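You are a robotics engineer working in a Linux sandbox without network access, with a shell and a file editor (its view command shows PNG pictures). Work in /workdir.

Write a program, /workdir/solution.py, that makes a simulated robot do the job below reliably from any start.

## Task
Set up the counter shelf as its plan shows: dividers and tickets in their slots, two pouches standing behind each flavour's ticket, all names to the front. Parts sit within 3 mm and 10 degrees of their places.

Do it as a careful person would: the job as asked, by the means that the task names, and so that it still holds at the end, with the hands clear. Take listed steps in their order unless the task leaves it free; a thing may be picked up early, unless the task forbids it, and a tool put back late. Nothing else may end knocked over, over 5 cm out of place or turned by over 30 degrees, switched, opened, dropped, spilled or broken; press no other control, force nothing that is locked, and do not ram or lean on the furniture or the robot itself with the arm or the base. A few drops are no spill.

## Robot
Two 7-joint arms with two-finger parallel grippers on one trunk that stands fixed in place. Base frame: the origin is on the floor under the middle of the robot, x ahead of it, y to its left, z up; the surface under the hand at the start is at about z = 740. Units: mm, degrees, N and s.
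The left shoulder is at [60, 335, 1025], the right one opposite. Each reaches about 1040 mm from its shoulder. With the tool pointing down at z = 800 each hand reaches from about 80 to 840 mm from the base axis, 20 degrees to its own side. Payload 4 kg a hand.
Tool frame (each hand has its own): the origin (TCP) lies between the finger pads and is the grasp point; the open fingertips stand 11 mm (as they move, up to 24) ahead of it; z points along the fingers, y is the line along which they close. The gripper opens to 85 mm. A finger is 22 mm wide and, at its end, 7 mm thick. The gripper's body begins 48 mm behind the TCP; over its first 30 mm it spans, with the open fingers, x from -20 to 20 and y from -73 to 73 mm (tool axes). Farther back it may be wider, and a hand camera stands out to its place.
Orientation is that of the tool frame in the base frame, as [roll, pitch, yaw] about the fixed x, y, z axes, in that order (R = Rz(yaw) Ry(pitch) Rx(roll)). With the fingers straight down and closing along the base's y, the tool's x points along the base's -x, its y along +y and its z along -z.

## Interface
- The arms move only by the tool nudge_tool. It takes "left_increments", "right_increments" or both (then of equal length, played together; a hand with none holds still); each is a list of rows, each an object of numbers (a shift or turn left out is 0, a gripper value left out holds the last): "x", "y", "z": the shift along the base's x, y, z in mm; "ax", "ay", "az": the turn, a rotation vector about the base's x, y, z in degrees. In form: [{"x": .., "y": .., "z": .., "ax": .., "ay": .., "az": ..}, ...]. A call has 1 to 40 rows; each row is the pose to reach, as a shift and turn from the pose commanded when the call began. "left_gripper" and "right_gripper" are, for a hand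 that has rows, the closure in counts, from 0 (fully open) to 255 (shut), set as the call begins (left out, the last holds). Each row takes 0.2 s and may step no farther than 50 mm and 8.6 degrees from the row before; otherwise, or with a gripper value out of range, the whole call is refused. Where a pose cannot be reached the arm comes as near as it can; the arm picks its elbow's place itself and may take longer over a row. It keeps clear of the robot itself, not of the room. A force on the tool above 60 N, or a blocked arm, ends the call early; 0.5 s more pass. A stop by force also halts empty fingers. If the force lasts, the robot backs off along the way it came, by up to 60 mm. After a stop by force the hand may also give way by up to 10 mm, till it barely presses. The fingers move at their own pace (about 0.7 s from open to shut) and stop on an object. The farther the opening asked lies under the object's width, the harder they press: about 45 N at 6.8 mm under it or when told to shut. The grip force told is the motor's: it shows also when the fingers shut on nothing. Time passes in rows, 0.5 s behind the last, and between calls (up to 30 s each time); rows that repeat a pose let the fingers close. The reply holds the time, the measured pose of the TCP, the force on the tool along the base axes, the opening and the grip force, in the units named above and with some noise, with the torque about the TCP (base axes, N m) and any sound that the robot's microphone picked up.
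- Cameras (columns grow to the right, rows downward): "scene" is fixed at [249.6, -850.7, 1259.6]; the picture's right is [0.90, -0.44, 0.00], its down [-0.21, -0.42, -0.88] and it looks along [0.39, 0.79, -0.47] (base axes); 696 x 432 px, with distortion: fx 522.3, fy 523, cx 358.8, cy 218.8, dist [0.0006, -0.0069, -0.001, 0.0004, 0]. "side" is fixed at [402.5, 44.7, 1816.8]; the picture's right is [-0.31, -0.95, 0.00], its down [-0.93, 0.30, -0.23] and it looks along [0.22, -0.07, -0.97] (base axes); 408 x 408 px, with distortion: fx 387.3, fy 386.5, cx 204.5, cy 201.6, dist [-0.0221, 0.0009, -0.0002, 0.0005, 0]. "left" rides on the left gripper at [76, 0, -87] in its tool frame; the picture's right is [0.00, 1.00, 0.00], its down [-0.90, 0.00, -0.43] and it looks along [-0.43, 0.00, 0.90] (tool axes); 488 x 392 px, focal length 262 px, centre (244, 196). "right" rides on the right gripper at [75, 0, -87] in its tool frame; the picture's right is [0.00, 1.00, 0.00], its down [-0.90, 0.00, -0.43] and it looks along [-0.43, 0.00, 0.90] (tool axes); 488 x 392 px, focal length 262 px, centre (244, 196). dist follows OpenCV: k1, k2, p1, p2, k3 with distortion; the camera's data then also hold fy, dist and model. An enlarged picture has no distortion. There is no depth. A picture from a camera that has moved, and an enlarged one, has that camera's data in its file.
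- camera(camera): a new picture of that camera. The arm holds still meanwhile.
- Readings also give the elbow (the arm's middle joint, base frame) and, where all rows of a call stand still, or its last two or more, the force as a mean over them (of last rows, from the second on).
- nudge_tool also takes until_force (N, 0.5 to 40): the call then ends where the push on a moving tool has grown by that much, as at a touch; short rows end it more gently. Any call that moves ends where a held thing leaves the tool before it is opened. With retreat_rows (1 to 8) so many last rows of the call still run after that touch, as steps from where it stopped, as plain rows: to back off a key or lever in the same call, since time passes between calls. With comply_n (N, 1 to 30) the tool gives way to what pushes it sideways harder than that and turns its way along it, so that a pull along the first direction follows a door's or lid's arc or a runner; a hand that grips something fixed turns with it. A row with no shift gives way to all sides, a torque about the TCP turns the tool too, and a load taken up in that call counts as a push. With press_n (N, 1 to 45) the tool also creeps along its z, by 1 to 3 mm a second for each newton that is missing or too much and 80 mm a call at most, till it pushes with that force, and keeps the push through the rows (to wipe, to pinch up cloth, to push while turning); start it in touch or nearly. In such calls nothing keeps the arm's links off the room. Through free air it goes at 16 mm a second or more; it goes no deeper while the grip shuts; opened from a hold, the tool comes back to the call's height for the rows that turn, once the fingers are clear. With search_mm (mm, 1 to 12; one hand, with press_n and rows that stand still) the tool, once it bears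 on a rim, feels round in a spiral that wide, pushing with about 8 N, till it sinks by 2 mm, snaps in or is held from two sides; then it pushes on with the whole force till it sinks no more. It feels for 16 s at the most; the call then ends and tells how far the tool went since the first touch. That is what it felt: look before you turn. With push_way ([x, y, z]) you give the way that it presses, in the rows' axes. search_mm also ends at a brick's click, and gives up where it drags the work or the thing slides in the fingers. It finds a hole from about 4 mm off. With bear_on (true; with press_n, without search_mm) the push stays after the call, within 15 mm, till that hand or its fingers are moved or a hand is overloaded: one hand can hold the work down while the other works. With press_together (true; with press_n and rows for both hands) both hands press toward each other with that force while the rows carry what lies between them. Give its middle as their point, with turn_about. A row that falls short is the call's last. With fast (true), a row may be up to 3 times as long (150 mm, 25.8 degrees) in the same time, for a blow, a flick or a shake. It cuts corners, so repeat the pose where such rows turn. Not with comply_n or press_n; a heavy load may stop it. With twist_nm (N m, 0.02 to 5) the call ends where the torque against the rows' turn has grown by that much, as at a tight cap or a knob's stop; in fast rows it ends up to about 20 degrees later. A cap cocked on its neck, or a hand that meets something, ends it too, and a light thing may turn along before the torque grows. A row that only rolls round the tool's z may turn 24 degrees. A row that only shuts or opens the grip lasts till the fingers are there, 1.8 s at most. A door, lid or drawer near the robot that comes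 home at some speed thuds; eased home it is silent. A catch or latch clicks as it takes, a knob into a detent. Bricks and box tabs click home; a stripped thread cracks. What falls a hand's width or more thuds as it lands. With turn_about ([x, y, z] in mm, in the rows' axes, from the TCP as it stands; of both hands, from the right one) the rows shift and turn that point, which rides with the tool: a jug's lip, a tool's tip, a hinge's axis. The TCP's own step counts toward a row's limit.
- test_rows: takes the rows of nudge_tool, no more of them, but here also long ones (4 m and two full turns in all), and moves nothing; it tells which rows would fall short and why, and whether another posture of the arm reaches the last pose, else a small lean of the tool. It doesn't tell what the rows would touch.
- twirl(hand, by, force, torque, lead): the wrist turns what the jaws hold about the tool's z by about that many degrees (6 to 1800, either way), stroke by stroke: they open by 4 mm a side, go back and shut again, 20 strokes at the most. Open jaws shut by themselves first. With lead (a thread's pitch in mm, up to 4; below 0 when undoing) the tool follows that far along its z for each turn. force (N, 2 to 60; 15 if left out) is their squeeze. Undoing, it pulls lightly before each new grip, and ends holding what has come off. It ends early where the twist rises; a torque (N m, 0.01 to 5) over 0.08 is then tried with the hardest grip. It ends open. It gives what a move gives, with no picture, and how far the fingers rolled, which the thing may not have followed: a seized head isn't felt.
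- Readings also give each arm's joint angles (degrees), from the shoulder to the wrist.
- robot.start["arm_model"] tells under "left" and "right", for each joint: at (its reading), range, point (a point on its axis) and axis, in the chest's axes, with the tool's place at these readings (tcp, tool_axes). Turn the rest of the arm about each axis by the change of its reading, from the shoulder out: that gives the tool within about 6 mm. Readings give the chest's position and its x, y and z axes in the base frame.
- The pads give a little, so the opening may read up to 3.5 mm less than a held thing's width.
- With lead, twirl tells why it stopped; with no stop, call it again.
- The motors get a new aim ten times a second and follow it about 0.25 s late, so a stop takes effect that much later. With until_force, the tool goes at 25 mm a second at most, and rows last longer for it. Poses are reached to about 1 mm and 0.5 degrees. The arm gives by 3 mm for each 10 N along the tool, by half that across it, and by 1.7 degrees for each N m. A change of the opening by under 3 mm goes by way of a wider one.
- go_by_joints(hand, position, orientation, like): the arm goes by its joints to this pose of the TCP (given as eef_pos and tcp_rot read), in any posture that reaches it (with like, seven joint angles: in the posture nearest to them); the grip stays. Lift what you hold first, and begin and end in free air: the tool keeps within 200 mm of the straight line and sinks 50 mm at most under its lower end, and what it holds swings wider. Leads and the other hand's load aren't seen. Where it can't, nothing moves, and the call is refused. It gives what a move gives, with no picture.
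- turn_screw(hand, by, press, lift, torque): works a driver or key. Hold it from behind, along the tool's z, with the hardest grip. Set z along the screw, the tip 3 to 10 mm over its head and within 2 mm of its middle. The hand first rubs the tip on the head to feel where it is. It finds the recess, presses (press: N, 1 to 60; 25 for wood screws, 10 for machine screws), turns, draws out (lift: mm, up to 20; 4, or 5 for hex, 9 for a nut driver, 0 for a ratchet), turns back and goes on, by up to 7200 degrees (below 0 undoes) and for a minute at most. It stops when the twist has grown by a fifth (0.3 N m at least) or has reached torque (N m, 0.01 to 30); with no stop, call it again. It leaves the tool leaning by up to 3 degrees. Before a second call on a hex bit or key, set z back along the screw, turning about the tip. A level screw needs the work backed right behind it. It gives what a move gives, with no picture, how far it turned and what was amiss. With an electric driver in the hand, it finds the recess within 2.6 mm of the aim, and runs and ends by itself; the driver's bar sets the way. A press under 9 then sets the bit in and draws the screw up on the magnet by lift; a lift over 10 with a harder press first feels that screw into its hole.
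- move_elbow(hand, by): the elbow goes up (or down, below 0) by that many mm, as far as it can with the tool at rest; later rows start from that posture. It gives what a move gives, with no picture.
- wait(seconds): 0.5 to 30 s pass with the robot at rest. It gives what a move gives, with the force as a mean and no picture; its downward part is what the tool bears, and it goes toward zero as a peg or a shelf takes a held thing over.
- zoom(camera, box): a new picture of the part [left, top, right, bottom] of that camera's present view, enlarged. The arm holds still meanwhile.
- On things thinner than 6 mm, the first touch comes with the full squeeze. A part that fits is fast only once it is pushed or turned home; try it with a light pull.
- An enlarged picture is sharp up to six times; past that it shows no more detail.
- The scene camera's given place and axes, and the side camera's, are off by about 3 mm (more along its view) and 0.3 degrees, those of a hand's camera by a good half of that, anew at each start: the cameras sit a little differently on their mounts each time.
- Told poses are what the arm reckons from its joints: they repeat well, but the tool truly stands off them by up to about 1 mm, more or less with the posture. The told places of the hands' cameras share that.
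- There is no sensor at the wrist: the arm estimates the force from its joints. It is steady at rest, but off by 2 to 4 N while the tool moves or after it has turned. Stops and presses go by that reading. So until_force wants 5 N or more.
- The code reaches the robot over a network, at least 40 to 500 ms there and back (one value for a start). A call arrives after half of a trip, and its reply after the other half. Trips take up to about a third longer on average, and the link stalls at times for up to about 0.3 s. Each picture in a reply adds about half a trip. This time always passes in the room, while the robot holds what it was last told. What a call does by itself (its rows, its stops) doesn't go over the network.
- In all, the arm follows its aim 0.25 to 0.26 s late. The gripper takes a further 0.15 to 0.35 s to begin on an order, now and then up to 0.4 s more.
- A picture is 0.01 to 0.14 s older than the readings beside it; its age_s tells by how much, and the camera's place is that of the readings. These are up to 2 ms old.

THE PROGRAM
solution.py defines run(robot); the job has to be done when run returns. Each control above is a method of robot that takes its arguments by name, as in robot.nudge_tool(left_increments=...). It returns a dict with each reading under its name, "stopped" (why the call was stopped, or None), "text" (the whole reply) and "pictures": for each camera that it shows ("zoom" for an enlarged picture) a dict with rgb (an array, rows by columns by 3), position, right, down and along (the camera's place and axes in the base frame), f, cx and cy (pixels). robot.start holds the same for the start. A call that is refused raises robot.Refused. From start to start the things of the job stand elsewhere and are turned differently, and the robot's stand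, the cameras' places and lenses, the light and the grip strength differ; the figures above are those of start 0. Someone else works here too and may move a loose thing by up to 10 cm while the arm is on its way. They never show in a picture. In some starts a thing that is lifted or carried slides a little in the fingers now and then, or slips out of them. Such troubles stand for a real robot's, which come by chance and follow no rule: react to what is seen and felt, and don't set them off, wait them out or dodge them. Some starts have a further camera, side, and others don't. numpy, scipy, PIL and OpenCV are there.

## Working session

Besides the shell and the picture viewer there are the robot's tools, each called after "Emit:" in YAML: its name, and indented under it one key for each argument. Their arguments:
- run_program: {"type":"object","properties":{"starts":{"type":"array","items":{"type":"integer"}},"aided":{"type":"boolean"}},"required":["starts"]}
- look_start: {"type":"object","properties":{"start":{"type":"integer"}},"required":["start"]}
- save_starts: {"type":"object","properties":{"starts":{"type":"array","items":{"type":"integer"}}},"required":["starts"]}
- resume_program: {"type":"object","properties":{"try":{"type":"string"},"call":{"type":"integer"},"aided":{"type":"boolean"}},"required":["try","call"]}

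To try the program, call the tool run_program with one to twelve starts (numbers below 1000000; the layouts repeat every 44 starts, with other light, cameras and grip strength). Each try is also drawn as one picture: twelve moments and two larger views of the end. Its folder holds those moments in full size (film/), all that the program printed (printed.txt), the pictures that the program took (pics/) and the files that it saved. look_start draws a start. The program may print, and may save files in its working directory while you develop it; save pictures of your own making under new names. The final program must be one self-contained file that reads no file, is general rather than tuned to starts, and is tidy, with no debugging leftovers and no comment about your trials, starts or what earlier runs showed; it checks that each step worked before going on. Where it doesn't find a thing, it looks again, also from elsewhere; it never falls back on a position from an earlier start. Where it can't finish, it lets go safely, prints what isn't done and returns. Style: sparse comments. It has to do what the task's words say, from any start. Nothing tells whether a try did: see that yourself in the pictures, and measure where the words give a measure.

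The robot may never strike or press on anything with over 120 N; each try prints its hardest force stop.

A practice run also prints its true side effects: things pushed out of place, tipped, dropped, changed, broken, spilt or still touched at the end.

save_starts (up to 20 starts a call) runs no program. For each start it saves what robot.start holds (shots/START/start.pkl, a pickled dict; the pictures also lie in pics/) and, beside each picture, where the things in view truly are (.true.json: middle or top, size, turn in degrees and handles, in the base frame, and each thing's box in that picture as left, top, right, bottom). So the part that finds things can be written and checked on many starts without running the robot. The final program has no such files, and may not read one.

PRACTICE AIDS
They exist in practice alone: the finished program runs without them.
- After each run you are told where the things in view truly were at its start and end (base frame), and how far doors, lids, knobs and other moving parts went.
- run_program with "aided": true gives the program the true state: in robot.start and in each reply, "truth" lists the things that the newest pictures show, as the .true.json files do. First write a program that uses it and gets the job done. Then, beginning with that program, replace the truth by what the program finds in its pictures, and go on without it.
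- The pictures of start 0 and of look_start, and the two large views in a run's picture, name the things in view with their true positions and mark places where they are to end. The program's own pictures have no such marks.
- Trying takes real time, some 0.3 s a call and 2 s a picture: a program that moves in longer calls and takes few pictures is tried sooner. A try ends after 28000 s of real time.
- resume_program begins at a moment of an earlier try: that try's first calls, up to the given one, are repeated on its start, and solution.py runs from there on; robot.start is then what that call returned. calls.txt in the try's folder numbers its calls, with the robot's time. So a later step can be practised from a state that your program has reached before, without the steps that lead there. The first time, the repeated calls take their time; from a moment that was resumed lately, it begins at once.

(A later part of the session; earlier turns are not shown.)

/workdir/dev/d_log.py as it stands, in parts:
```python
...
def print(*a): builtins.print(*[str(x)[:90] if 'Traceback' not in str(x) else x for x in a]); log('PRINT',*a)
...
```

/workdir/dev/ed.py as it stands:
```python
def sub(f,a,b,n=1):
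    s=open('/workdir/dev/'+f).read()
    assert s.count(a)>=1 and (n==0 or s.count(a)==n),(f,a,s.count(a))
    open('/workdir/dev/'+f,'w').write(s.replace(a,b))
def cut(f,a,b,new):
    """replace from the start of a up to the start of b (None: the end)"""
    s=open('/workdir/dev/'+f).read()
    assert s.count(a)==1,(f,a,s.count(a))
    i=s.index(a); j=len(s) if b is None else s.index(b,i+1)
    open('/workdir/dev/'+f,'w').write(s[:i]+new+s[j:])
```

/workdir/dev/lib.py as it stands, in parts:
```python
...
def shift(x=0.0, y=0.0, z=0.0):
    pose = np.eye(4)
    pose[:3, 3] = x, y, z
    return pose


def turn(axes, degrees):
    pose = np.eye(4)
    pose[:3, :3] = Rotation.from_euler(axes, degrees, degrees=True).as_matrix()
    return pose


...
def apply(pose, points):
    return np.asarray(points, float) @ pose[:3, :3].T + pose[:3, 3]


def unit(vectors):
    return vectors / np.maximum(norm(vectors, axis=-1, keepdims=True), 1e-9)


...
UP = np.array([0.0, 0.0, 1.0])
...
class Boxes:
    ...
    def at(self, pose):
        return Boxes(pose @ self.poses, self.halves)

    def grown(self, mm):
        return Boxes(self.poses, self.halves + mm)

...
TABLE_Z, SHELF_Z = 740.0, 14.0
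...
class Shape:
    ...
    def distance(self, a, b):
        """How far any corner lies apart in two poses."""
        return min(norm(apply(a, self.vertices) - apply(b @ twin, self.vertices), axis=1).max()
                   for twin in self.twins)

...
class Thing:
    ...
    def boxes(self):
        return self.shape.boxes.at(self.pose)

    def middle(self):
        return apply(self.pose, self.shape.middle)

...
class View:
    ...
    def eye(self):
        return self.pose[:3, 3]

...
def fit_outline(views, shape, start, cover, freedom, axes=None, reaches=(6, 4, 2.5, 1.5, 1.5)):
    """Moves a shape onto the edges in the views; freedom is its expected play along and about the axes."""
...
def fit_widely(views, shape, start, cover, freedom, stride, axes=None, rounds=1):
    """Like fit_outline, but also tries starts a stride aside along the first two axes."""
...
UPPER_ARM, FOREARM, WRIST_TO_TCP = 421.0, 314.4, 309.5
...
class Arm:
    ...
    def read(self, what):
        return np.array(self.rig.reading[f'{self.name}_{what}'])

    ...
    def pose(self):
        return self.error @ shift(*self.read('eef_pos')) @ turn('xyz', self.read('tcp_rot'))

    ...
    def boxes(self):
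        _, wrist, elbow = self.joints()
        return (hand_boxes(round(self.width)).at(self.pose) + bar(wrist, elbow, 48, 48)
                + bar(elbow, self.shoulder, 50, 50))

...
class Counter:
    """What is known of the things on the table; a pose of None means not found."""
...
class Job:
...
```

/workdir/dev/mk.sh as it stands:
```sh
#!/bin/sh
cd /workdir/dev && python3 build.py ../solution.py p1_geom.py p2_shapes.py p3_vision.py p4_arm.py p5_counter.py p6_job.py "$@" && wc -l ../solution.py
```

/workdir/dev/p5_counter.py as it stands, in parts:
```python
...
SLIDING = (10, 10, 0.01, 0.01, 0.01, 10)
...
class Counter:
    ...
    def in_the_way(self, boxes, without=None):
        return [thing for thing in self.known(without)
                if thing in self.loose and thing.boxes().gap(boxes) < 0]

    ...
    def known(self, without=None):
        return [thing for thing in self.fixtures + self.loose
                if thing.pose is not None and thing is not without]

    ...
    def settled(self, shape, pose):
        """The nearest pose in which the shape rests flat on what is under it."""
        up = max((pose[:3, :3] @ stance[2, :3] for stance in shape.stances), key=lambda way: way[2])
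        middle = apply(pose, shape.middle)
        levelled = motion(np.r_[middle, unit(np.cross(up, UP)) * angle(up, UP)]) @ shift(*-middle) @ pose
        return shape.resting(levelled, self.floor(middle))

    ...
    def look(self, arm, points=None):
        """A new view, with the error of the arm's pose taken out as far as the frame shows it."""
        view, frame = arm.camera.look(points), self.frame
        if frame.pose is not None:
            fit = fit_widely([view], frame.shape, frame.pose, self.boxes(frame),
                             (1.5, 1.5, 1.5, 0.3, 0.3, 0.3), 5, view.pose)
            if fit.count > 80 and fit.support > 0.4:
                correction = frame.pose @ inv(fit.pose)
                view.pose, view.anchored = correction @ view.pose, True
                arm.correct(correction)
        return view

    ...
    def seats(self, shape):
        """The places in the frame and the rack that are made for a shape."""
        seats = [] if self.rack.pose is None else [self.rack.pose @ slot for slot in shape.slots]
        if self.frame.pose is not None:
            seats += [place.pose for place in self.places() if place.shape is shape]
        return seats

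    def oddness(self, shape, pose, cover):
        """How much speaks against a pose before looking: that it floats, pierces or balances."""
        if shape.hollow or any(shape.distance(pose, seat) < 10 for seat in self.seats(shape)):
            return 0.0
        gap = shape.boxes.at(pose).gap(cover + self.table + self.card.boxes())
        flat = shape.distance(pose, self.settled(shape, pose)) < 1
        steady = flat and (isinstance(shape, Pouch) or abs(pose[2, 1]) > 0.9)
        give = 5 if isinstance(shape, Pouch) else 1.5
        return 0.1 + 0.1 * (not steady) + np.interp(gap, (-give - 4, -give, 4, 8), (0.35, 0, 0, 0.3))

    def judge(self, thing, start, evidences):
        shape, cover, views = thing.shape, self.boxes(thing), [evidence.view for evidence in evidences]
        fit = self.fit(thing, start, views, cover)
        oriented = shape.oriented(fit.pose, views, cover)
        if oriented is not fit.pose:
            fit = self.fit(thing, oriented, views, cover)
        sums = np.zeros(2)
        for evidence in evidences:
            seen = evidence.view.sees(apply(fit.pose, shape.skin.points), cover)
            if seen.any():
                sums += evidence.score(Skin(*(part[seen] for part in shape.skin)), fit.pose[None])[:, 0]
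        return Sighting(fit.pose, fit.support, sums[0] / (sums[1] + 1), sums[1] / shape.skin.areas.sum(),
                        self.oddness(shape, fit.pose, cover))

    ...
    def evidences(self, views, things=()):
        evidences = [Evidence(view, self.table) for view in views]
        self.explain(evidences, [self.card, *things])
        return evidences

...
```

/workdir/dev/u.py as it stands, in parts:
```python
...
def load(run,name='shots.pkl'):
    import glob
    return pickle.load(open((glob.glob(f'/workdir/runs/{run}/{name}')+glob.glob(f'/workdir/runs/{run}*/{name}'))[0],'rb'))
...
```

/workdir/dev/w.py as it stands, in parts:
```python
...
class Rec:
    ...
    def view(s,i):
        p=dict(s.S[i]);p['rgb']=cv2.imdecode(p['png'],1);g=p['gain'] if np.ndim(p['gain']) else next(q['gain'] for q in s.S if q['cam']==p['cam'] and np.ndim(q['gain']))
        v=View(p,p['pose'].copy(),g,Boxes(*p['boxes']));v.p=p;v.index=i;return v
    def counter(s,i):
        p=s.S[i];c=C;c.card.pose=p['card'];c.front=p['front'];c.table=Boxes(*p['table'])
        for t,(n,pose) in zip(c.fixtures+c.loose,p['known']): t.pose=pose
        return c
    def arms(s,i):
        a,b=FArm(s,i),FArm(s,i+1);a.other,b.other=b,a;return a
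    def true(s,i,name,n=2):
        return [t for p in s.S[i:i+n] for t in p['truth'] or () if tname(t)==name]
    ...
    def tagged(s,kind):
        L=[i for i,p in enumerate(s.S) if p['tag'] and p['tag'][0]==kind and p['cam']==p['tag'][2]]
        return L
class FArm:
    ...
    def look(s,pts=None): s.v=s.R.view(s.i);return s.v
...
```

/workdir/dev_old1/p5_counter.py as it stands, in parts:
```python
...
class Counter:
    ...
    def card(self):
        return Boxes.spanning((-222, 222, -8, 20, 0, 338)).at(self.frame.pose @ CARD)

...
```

View /workdir/tmp/a.png

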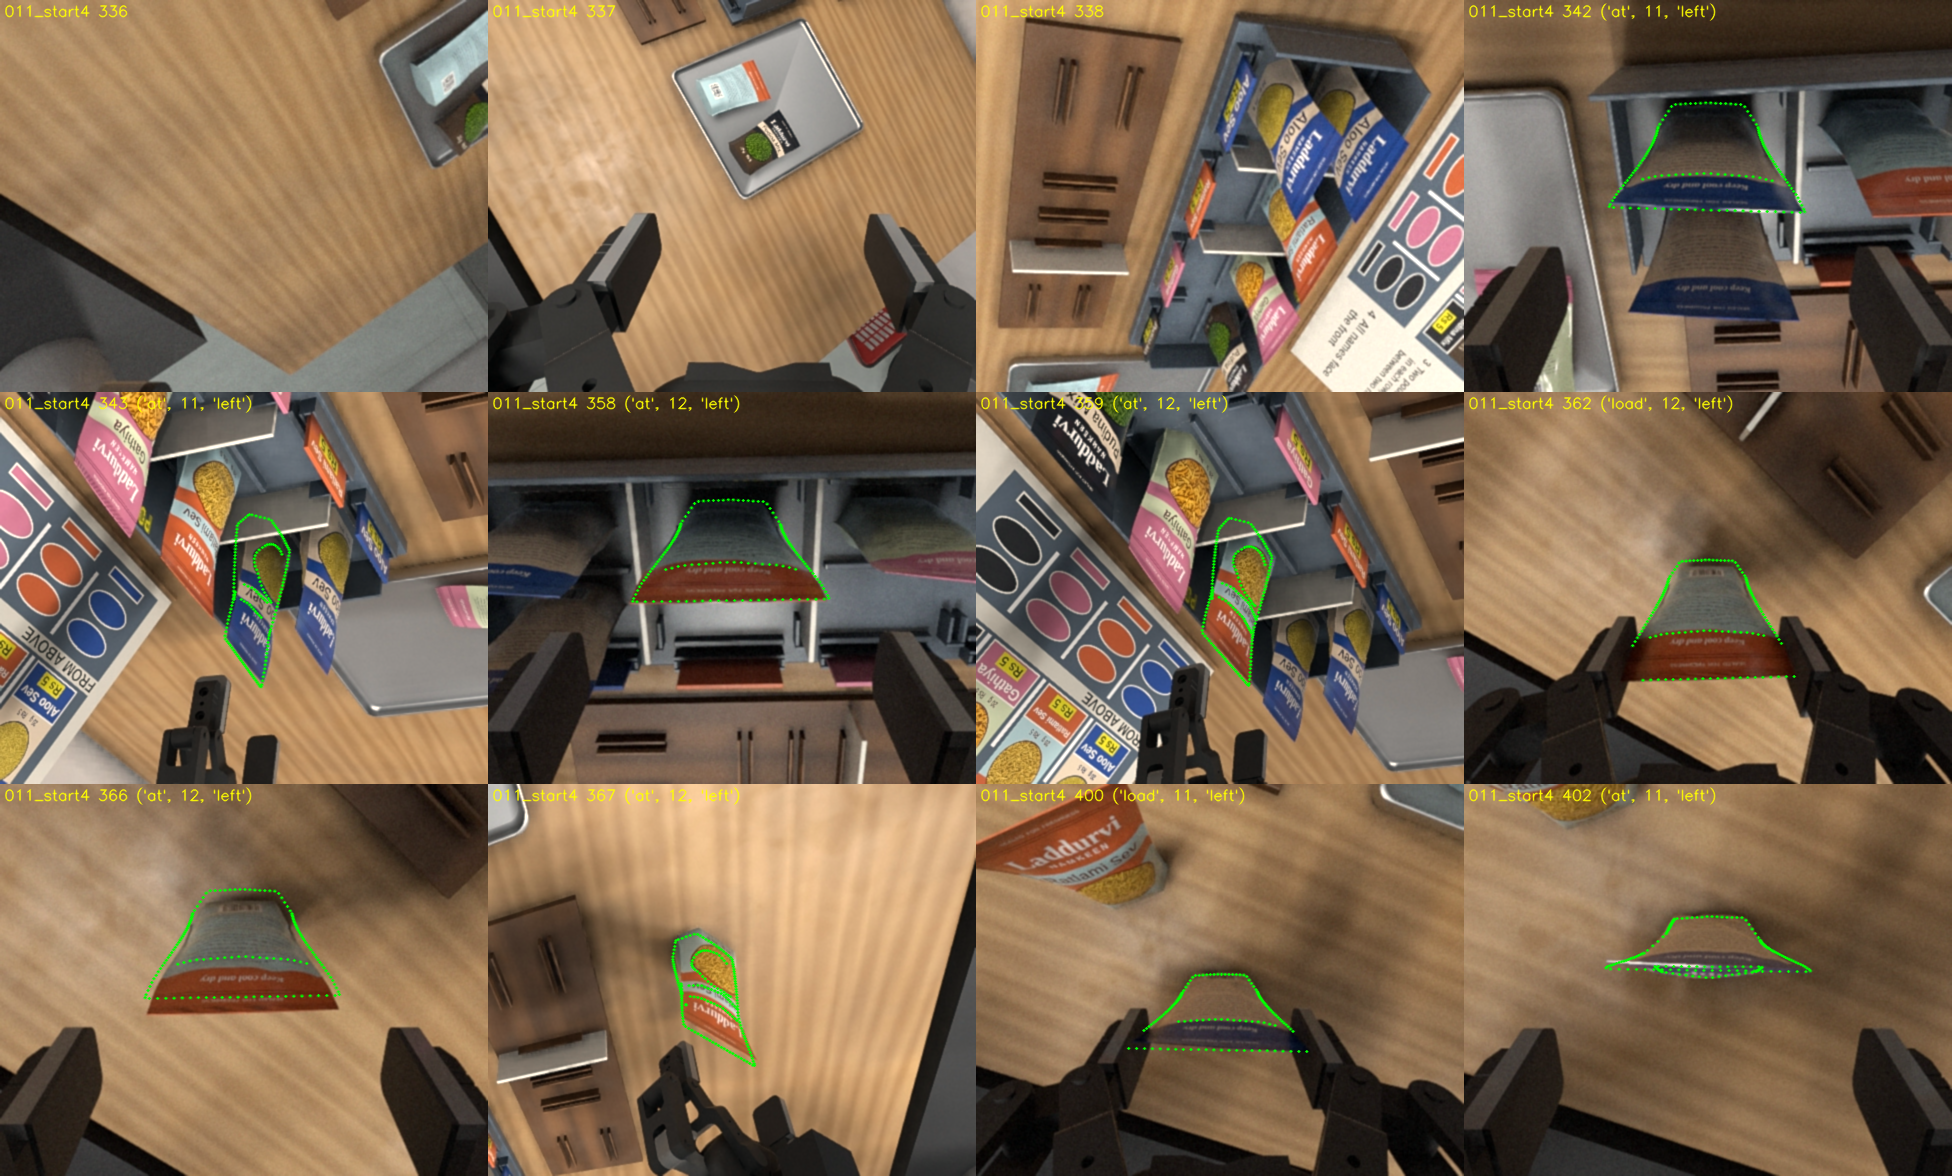

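```bash
cd /workdir/dev && cat > t27.py <<'E'
# anchoring statistics: shift of the frame's nearest visible part by the anchoring, from the raw camera pose
from w import *
rows=[]
for n in sys.argv[1:]:
    R=Rec(n)
    for i,p in enumerate(R.S):
        if i<6 or i>600 or not p['tag'] or p['tag'][2]!=p['cam']: continue
        c=R.counter(i);v=R.view(i);a=p['cam'];r=p['reading']
        err=p['T'][a]@inv(shift(*r[a+'_eef_pos'])@turn('xyz',r[a+'_tcp_rot']));v.pose=inv(err)@v.pose
        out=[]
        for F in (c.frame,c.rack):
            fit=fit_widely([v],F.shape,F.pose,c.boxes(F),(1.5,1.5,1.5,.3,.3,.3),5,v.pose)
            one=fit_outline([v],F.shape,F.pose,c.boxes(F),(1.5,1.5,1.5,.3,.3,.3),v.pose,(4,2.5,1.5))
            m=apply(inv(F.pose),c.loose[p['tag'][1]].middle())
            d=apply(inv(F.pose)@fit.pose,m)-m;d1=apply(inv(F.pose)@one.pose,m)-m
            rows.append((n,i,a,F.name,fit.count,fit.support,d,one.support,d1))
import pickle;pickle.dump(rows,open('/workdir/tmp/anch.pkl','wb'))
for nm in ('frame','rack'):
  for lo,hi in ((30,80),(80,150),(150,250),(250,400),(400,9999)):
    L=[r for r in rows if r[3]==nm and lo<=r[4]<hi]
    if L: print(nm,lo,len(L),'sup',np.percentile([r[5] for r in L],(5,50,95)),'d',np.percentile([norm(r[6]) for r in L],(50,90,100)),'one',np.percentile([r[7] for r in L],(5,50)),np.percentile([norm(r[8]) for r in L],(50,90,100)))
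for r in [r for r in rows if r[3]=='frame' and r[4]>80 and r[5]>.4 and norm(r[6])>4.5][:25]: print(r[0][-1],r[1],r[2],r[4],'%.2f'%r[5],r[6].round(1),'%.2f'%r[7],r[8].round(1))
E
time python3 t27.py 011_start4 011_start8
```

```text
frame 30 43 sup [0.61 0.7  0.98] d [3.01 8.75 9.09] one [0.39 0.6 ] [0.8  1.36 1.58]
frame 80 32 sup [0.48 0.65 0.94] d [1.39 6.73 8.4 ] one [0.44 0.6 ] [0.65 1.85 2.1 ]
frame 150 44 sup [0.57 0.66 0.8 ] d [1.4  3.6  6.32] one [0.55 0.64] [0.88 1.87 3.38]
frame 250 57 sup [0.61 0.72 0.79] d [0.92 1.83 4.7 ] one [0.58 0.71] [0.66 1.23 2.3 ]
frame 400 24 sup [0.61 0.7  0.81] d [0.78 1.3  2.52] one [0.6  0.69] [0.62 1.   1.47]
rack 30 83 sup [0.63 0.73 0.89] d [2.92 6.14 7.89] one [0.46 0.65] [1.18 2.05 3.05]
rack 80 133 sup [0.52 0.65 0.79] d [2.37 4.99 9.02] one [0.5  0.59] [1.31 2.25 3.17]
rack 150 25 sup [0.53 0.59 0.82] d [1.83 3.45 5.01] one [0.52 0.57] [0.84 1.4  1.57]
rack 250 1 sup [0.61 0.61 0.61] d [2.45 2.45 2.45] one [0.58 0.58] [1.21 1.21 1.21]
4 102 left 104 0.64 [-0.5  5.3  0.2] 0.61 [-0.5  0.4  0.3]
4 486 left 122 0.59 [-0.3  5.3 -0.2] 0.57 [-0.2  0.2 -0.3]
4 490 left 123 0.56 [ 4.3 -0.1  2.1] 0.53 [0.  0.4 0.3]
8 18 left 126 0.94 [ 0.2  5.7 -0.4] 0.70 [0.2 0.4 0. ]
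8 42 left 120 0.94 [ 0.2  5.6 -0.5] 0.67 [ 0.1  0.2 -0. ]
8 54 left 271 0.70 [ 0.7  4.6 -0.7] 0.71 [ 0.3  0.2 -0. ]
8 56 left 228 0.66 [ 0.2  5.2 -0.4] 0.67 [0.3 0.1 0. ]
8 58 left 205 0.75 [ 0.1  5.3 -0.5] 0.69 [ 0.3  0.  -0.1]
8 162 right 89 0.76 [-4.  6.  3.] 0.52 [ 0.2 -1.7 -0.8]
8 178 right 87 0.75 [-4.   5.9  2.9] 0.51 [ 0.3 -1.7 -0.9]
8 310 right 129 0.59 [0.7 6.3 0.1] 0.56 [ 0.2  0.1 -0.1]
8 368 left 84 0.66 [-0.   6.7  0.6] 0.46 [-0.2 -1.9 -0.8]
8 402 left 81 0.60 [3.  6.  5.1] 0.46 [-0.2 -0.4 -0.6]
8 448 left 134 0.49 [0.3 6.1 0.2] 0.54 [ 0.5 -0.  -0.2]
8 512 left 168 0.72 [0.2 6.2 0.9] 0.67 [-0.   0.2 -0. ]
real	1m23.086s
user	1m7.630s
sys	0m1.048s
```

```bash
cd /workdir/dev && cat > t28.py <<'E'
from w import *
for n in sys.argv[1:]:
    R=Rec(n)
    class Rb: start=dict(R.start)
    j=Job(Rb());rows=[]
    for i,p in enumerate(R.S):
        j.rig.reading=p['reading']
        for a in j.arms:
            T=a.pose;z=T[:3,2];line=T[:3,3]-WRIST_TO_TCP*z-a.shoulder;reach=norm(line);way=line/reach
            al=(UPPER_ARM**2-FOREARM**2+reach**2)/(2*reach);e=a.shoulder+al*way+np.sqrt(max(UPPER_ARM**2-al**2,0))*unit(UP-way*way[2])
            rows.append((i,a.name,a.read('elbow'),e,a.read('joint angles'),T[:3,3],line))
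    for nm in ('left','right'):
        L=[r for r in rows if r[1]==nm];print(n,nm,np.percentile([norm(r[2]-r[3]) for r in L],(50,90,100)),'max y',max(abs(r[2][1]) for r in L),'min x',min(r[2][0] for r in L))
    last=None
    for r in rows:
        if r[1]=='left' and r[2][1]>440 and (last is None or norm(last-r[2])>15): last=r[2];print('  ',r[0],*[x.round() for x in r[2:]])
E
python3 t28.py 011_start4 011_start8 | cut -c1-170; python3 - <<'E'
import json,glob,collections,pickle
c=collections.Counter()
for n in range(32):
    T={}
    for f in glob.glob(f'/workdir/shots/{n}/pics/*.true.json'):
        d=json.load(open(f))
        for t in (d['things'] if isinstance(d,dict) else d):
            if 'ticket' in t['name']: T[t['name']]=t
    for t in T.values(): c[round(t['yaw']),t.get('tilt')]+=1
print(c)
s=pickle.load(open('/workdir/shots/0/start.pkl','rb'));print(s['arm_model']['left']['range'])
E
```

```text
011_start4 left [ 86.73 110.46 227.37] max y 549.0 min x -29.1
011_start4 right [  3.58  10.26 232.31] max y 557.1 min x -50.9
   404 [  28.  549. 1383.] [  52.  332. 1446.] [  79.  -33.   67.   98.    6.   73. -111.] [ 416.  328. 1155.] [272. 137. 390.]
011_start8 left [ 12.77 141.64 319.85] max y 536.0 min x 28.0
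011_start8 right [ 13.77  62.92 190.95] max y 529.2 min x 55.1
   502 [  69.  480. 1418.] [  67.  337. 1446.] [ 89. -22.  79. 106. -27.  50. -53.] [ 474.  172. 1168.] [305.  54. 335.]
   562 [  80.  514. 1403.] [  67.  337. 1446.] [ 93. -27.  76. 106. -18.  47. -62.] [ 475.  172. 1168.] [306.  53. 336.]
   586 [  89.  535. 1391.] [  66.  337. 1446.] [ 95. -30.  74. 107. -11.  45. -68.] [ 475.  169. 1167.] [305.  50. 335.]
   610 [  84.  517. 1401.] [  59.  335. 1446.] [ 94. -27.  73. 104. -11.  47. -68.] [ 477.  166. 1178.] [303.  37. 352.]
   634 [  78.  534. 1392.] [  49.  334. 1446.] [ 92. -30.  69. 106.  -7.  47. -72.] [ 467.  174. 1176.] [292.  45. 351.]
   658 [  85.  515. 1402.] [  57.  335. 1446.] [ 95. -27.  72. 104. -10.  47. -69.] [ 477.  163. 1176.] [302.  34. 352.]
   674 [  78.  534. 1392.] [  49.  334. 1446.] [ 92. -30.  69. 106.  -8.  47. -71.] [ 465.  170. 1178.] [292.  45. 350.]
   684 [ 398.  491. 1218.] [ 255.  271. 1392.] [153. -64.  89. 100.  56.  80.  49.] [467. 145. 898.] [ 434. -143.  178.]
   686 [ 410.  489. 1196.] [ 279.  261. 1377.] [154. -67.  93. 103.  61.  75.  47.] [467. 144. 853.] [ 433. -147.  133.]
   690 [ 398.  493. 1216.] [ 262.  272. 1389.] [152. -64.  90.  99.  56.  80.  50.] [472. 153. 892.] [ 440. -139.  173.]
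   698 [  79.  535. 1392.] [  43.  333. 1445.] [ 93. -30.  67. 106.  -2.  47. -75.] [ 467.  174. 1174.] [288.  36. 356.]
   702 [  86.  441. 1430.] [  65.  335. 1446.] [ 98. -16.  79. 101.  -6.  51. -85.] [ 495.  179. 1145.] [315. -13. 367.]
   712 [  84.  515. 1402.] [  58.  335. 1446.] [ 94. -27.  73. 104. -10.  48. -68.] [ 478.  170. 1174.] [303.  38. 353.]
   726 [  77.  534. 1392.] [  51.  334. 1446.] [ 92. -30.  70. 106. -10.  46. -69.] [ 466.  169. 1179.] [293.  48. 347.]
   752 [ 381.  442. 1273.] [ 225.  252. 1403.] [159. -55.  96. 105.  50.  79. -76.] [407. 144. 898.] [ 383. -194.  181.]
   754 [ 399.  441. 1249.] [ 249.  240. 1388.] [160. -59. 100. 108.  55.  74. -78.] [408. 145. 854.] [ 383. -193.  136.]
   760 [  80.  493. 1413.] [  21.  339. 1444.] [ 94. -24.  60.  99.  13.  57. -99.] [ 464.  176. 1183.] [274. -27. 406.]
   766 [  79.  532. 1394.] [  30.  334. 1445.] [ 93. -30.  64. 106.  11.  49. -85.] [ 471.  195. 1160.] [279.  18. 366.]
   770 [  99.  471. 1419.] [  64.  335. 1446.] [101. -21.  77. 101.   4.  51. -94.] [ 494.  179. 1145.] [314. -15. 368.]
Counter({(-90, 0): 92, (-92, 0): 12, (-93, 0): 8, (-91, 0): 8, (-89, 0): 8})
[[-175.0, 175.0], [-126.0, 126.0], [-175.0, 175.0], [2.0, 145.0], [-175.0, 175.0], [-117.0, 117.0], [-175.0, 175.0]]
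```

```bash
cd /workdir/dev && for s in 4 8; do echo start $s; grep -E "^    [0-9.]+ l " /workdir/runs/011_start$s/log.txt | sed -E "s/\{[^}]*\}//; s/ F .*//; s/\[ +/[/g; s/ +/ /g; s/\.[0-9]//g; s/,//g" | awk '{z=$6+0; if (z>1000 || NR%9==0) print}' | awk '{k=$8 $9 $10; if (k!=p) print; p=k}' | head -24; done
```

```text
start 4
 13 l g [447 282 1161] q [-21 0 -5 94 -30 78 -91] E 54 334
 45 l n [415 327 1155] q [-32 -1 -5 96 -33 84 -69] E 52 331
 54 l n [388 449 1076] q [-37 -3 14 116 -40 67 111] E 39 321
 64 l n [377 317 1174] q [-34 -1 9 105 -47 95 -22] E 49 329
 75 l n [416 327 1155] q [-27 -1 0 96 -33 84 -69] E 51 332
 117 l n [495 65 825] q [18 43 -21 90 19 51 -46] E 333 246
 138 l n [656 120 795] q [11 59 -20 60 19 64 -30] E 416 267
 147 l n [416 326 1154] q [-33 -1 -5 97 -33 84 -69] E 51 331
 167 l n [496 29 816] q [19 47 -27 86 24 53 -53] E 351 235
 191 l n [415 327 1154] q [-39 -1 -11 96 -33 84 -69] E 52 330
 201 l n [388 449 1076] q [-44 -3 8 116 -40 67 111] E 42 320
 210 l n [377 317 1173] q [-40 -1 3 105 -47 95 -22] E 50 329
 221 l n [415 327 1154] q [-33 -1 -5 97 -33 84 -68] E 52 331
 253 l n [472 -85 816] q [26 57 -42 72 38 65 20] E 379 184
 280 l n [416 327 1154] q [-49 0 -21 96 -33 84 -69] E 52 330
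 291 l n [388 449 1075] q [-54 -3 -1 116 -41 67 112] E 44 318
 300 l n [377 318 1174] q [-49 -1 -5 104 -47 95 -21] E 51 328
 311 l n [415 327 1154] q [-41 -1 -13 96 -33 84 -69] E 51 330
 342 l n [472 144 815] q [0 42 -37 103 34 46 36] E 340 335
 367 l n [415 327 1154] q [-35 -1 -7 97 -33 84 -68] E 52 331
 378 l n [388 449 1076] q [-40 -3 12 116 -40 67 112] E 41 321
 387 l n [377 318 1173] q [-37 -1 6 105 -47 95 -22] E 50 329
 398 l n [415 326 1154] q [-30 -1 -2 97 -33 84 -69] E 51 331
 430 l n [520 -85 816] q [26 60 -38 62 35 69 28] E 388 175
start 8
 13 l g [446 282 1161] q [-18 0 -2 94 -30 78 -92] E 55 334
 45 l n [495 178 1144] q [-23 2 -25 98 -31 58 -64] E 66 339
 51 l n [493 227 1089] q [-13 0 -34 107 17 45 -80] E 53 335
 56 l n [474 171 1168] q [-25 1 -14 105 -55 67 -30] E 65 339
 63 l n [494 178 1145] q [-17 1 -19 99 -31 58 -63] E 65 338
 106 l n [580 -83 824] q [38 52 -14 73 36 47 -68] E 324 133
 125 l n [752 -29 794] q [27 69 -16 40 30 57 -44] E 412 158
 132 l n [495 178 1144] q [-24 2 -26 99 -31 58 -63] E 66 339
 139 l n [493 227 1088] q [-14 0 -35 107 17 45 -80] E 55 335
 145 l n [474 172 1168] q [-25 1 -14 105 -55 68 -30] E 65 339
 152 l n [494 178 1144] q [-18 1 -19 99 -32 58 -62] E 65 338
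 168 l n [579 -155 824] q [43 59 -16 58 35 56 -68] E 327 90
 188 l n [752 -29 860] q [27 65 -18 36 30 64 -42] E 403 164
 208 l n [752 -29 833] q [28 66 -14 39 27 60 -42] E 403 158
 231 l n [494 178 1144] q [-4 1 -6 99 -32 58 -62] E 64 336
 329 l n [715 -29 899] q [29 68 -13 19 17 85 -34] E 404 148
 333 l n [494 178 1145] q [-11 1 -12 99 -32 58 -63] E 65 337
 339 l n [493 228 1089] q [-2 0 -23 107 17 45 -80] E 54 336
 345 l n [474 171 1168] q [-13 1 -2 105 -55 68 -29] E 65 337
 352 l n [495 178 1144] q [-6 1 -8 99 -32 58 -62] E 66 336
 408 l n [493 227 1089] q [3 -1 -18 108 16 45 -80] E 54 336
 414 l n [474 172 1169] q [-9 1 2 105 -55 68 -29] E 67 336
 421 l n [495 178 1145] q [-2 1 -3 99 -32 58 -62] E 65 336
 459 l n [493 228 1089] q [7 -1 -14 108 17 45 -81] E 54 336
```

```bash
cd /workdir/dev && cp -r /workdir/dev /workdir/dev_old3 && python3 - <<'E'
from ed import *
sub('p5_counter.py',"""(1.5, 1.5, 1.5, 0.3, 0.3, 0.3), 5, view.pose)""","""(1.5, 1.5, 1.5, 0.3, 0.3, 0.3), (view.eye[2] - TABLE_Z) / 95, view.pose)""")
cut('p5_counter.py',"    def oddness(self","    def judge(self",'''    def oddness(self, thing, pose):
        """How much speaks against a pose before looking: that it floats, pierces or balances."""
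        shape = thing.shape
        if shape.hollow:
            return 0.0
        offsets = [inv(seat) @ pose for seat in self.seats(shape)]
        seated = [offset for offset in offsets if abs(offset[1, 1]) > 0.98
                  and (abs(apply(offset, shape.middle) - shape.middle) < (25, 4, 35)).all()]
        flat = shape.distance(pose, self.settled(shape, pose)) < 1
        boxes, give = shape.boxes.at(pose), 5 if isinstance(shape, Pouch) else 1.5
        if seated and flat:
            pierces = self.in_the_way(boxes.grown(1 - give), thing)
            return 2.0 if pierces else 0.1 * (np.trace(seated[0]) < 3.8)
        steady = flat and (isinstance(shape, Pouch) or abs(pose[2, 1]) > 0.9)
        gap = boxes.gap(self.boxes(thing) + self.table + self.card.boxes())
        return 0.1 + 0.1 * (not steady) + np.interp(gap, (-give - 4, -give, 4, 8), (0.35, 0, 0, 0.3))

''')
sub('p5_counter.py',"self.oddness(shape, fit.pose, cover))","self.oddness(thing, fit.pose))")
E
cat > t29.py <<'E'
# look_at scores: true vs displaced
from w import *
rng=np.random.default_rng(0);rows=[]
for n in sys.argv[1:]:
    R=Rec(n)
    for i in R.tagged('at')[:34]:
        c=R.counter(i);t=c.loose[R.S[i]['tag'][1]];a=R.arms(i);views=[c.look(a),c.look(a.other)];ev=c.evidences(views,c.known(t));P=t.pose
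        for k in range(3):
            st=shift(*(turn('z',rng.uniform(0,360))[:3,0]*rng.uniform(25,50)*(k>0)))@P
            nb=fit_widely(views[:1],t.shape,st,c.boxes(t),SLIDING,6)
            s=max((c.judge(t,x,ev) for x in (st,nb.pose)),key=lambda s:s.edges+s.colour/2)
            e=norm(R.err(i,t,s.pose)[0]);rows.append((n[-1],i,t.name,k,e,s.edges,s.colour,s.oddness))
import pickle;pickle.dump(rows,open('/workdir/tmp/at.pkl','wb'))
for kind in ('divider','ticket','pouch'):
    G=[r for r in rows if kind in r[2] and r[4]<7];B=[r for r in rows if kind in r[2] and r[4]>=7]
    f=lambda r:r[5]+max(r[6],-.1)/2
    print(kind,'good',len(G),np.sort([f(r) for r in G])[:8],'bad',len(B),np.percentile([f(r) for r in B],(25,50,75,90,100)),'from true start',[(r[:2],round(r[4])) for r in B if r[3]==0])
    print('   worst bad',[(r[1],round(r[4]),'%.2f %.2f %.1f'%r[5:]) for r in sorted(B,key=f)[-6:]])
E
time python3 t29.py 011_start4 011_start8
```

```text
divider good 13 [0.37 0.78 0.83 0.91 0.98 1.05 1.18 1.23] bad 20 [0.12 0.48 0.64 0.7  0.83] from true start []
   worst bad [(38, 21, '0.68 -0.13 0.0'), (42, 21, '0.50 0.30 0.0'), (62, 30, '0.53 0.26 0.5'), (18, 26, '0.62 0.14 0.6'), (58, 29, '0.60 0.34 0.6'), (18, 22, '0.64 0.37 0.0')]
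ticket good 36 [0.62 0.64 0.65 0.68 0.69 0.86 1.06 1.08] bad 72 [0.1  0.18 0.35 0.55 1.44] from true start [(('8', 454), 7)]
   worst bad [(122, 28, '0.55 0.15 0.6'), (122, 26, '0.56 0.17 0.0'), (430, 10, '0.59 0.28 0.0'), (344, 39, '0.69 0.13 0.2'), (478, 23, '0.58 0.35 0.1'), (454, 7, '0.97 0.94 0.1')]
pouch good 21 [0.33 0.4  0.64 0.68 0.69 0.69 0.73 0.73] bad 42 [0.07 0.14 0.18 0.24 0.42] from true start []
   worst bad [(394, 28, '0.28 -0.35 0.4'), (326, 33, '0.29 -0.41 0.4'), (158, 28, '0.32 -0.48 0.4'), (222, 16, '0.26 0.04 0.1'), (230, 21, '0.34 -0.26 0.4'), (394, 7, '0.47 -0.46 2.0')]
real	1m8.170s
user	1m1.585s
sys	0m0.568s
```

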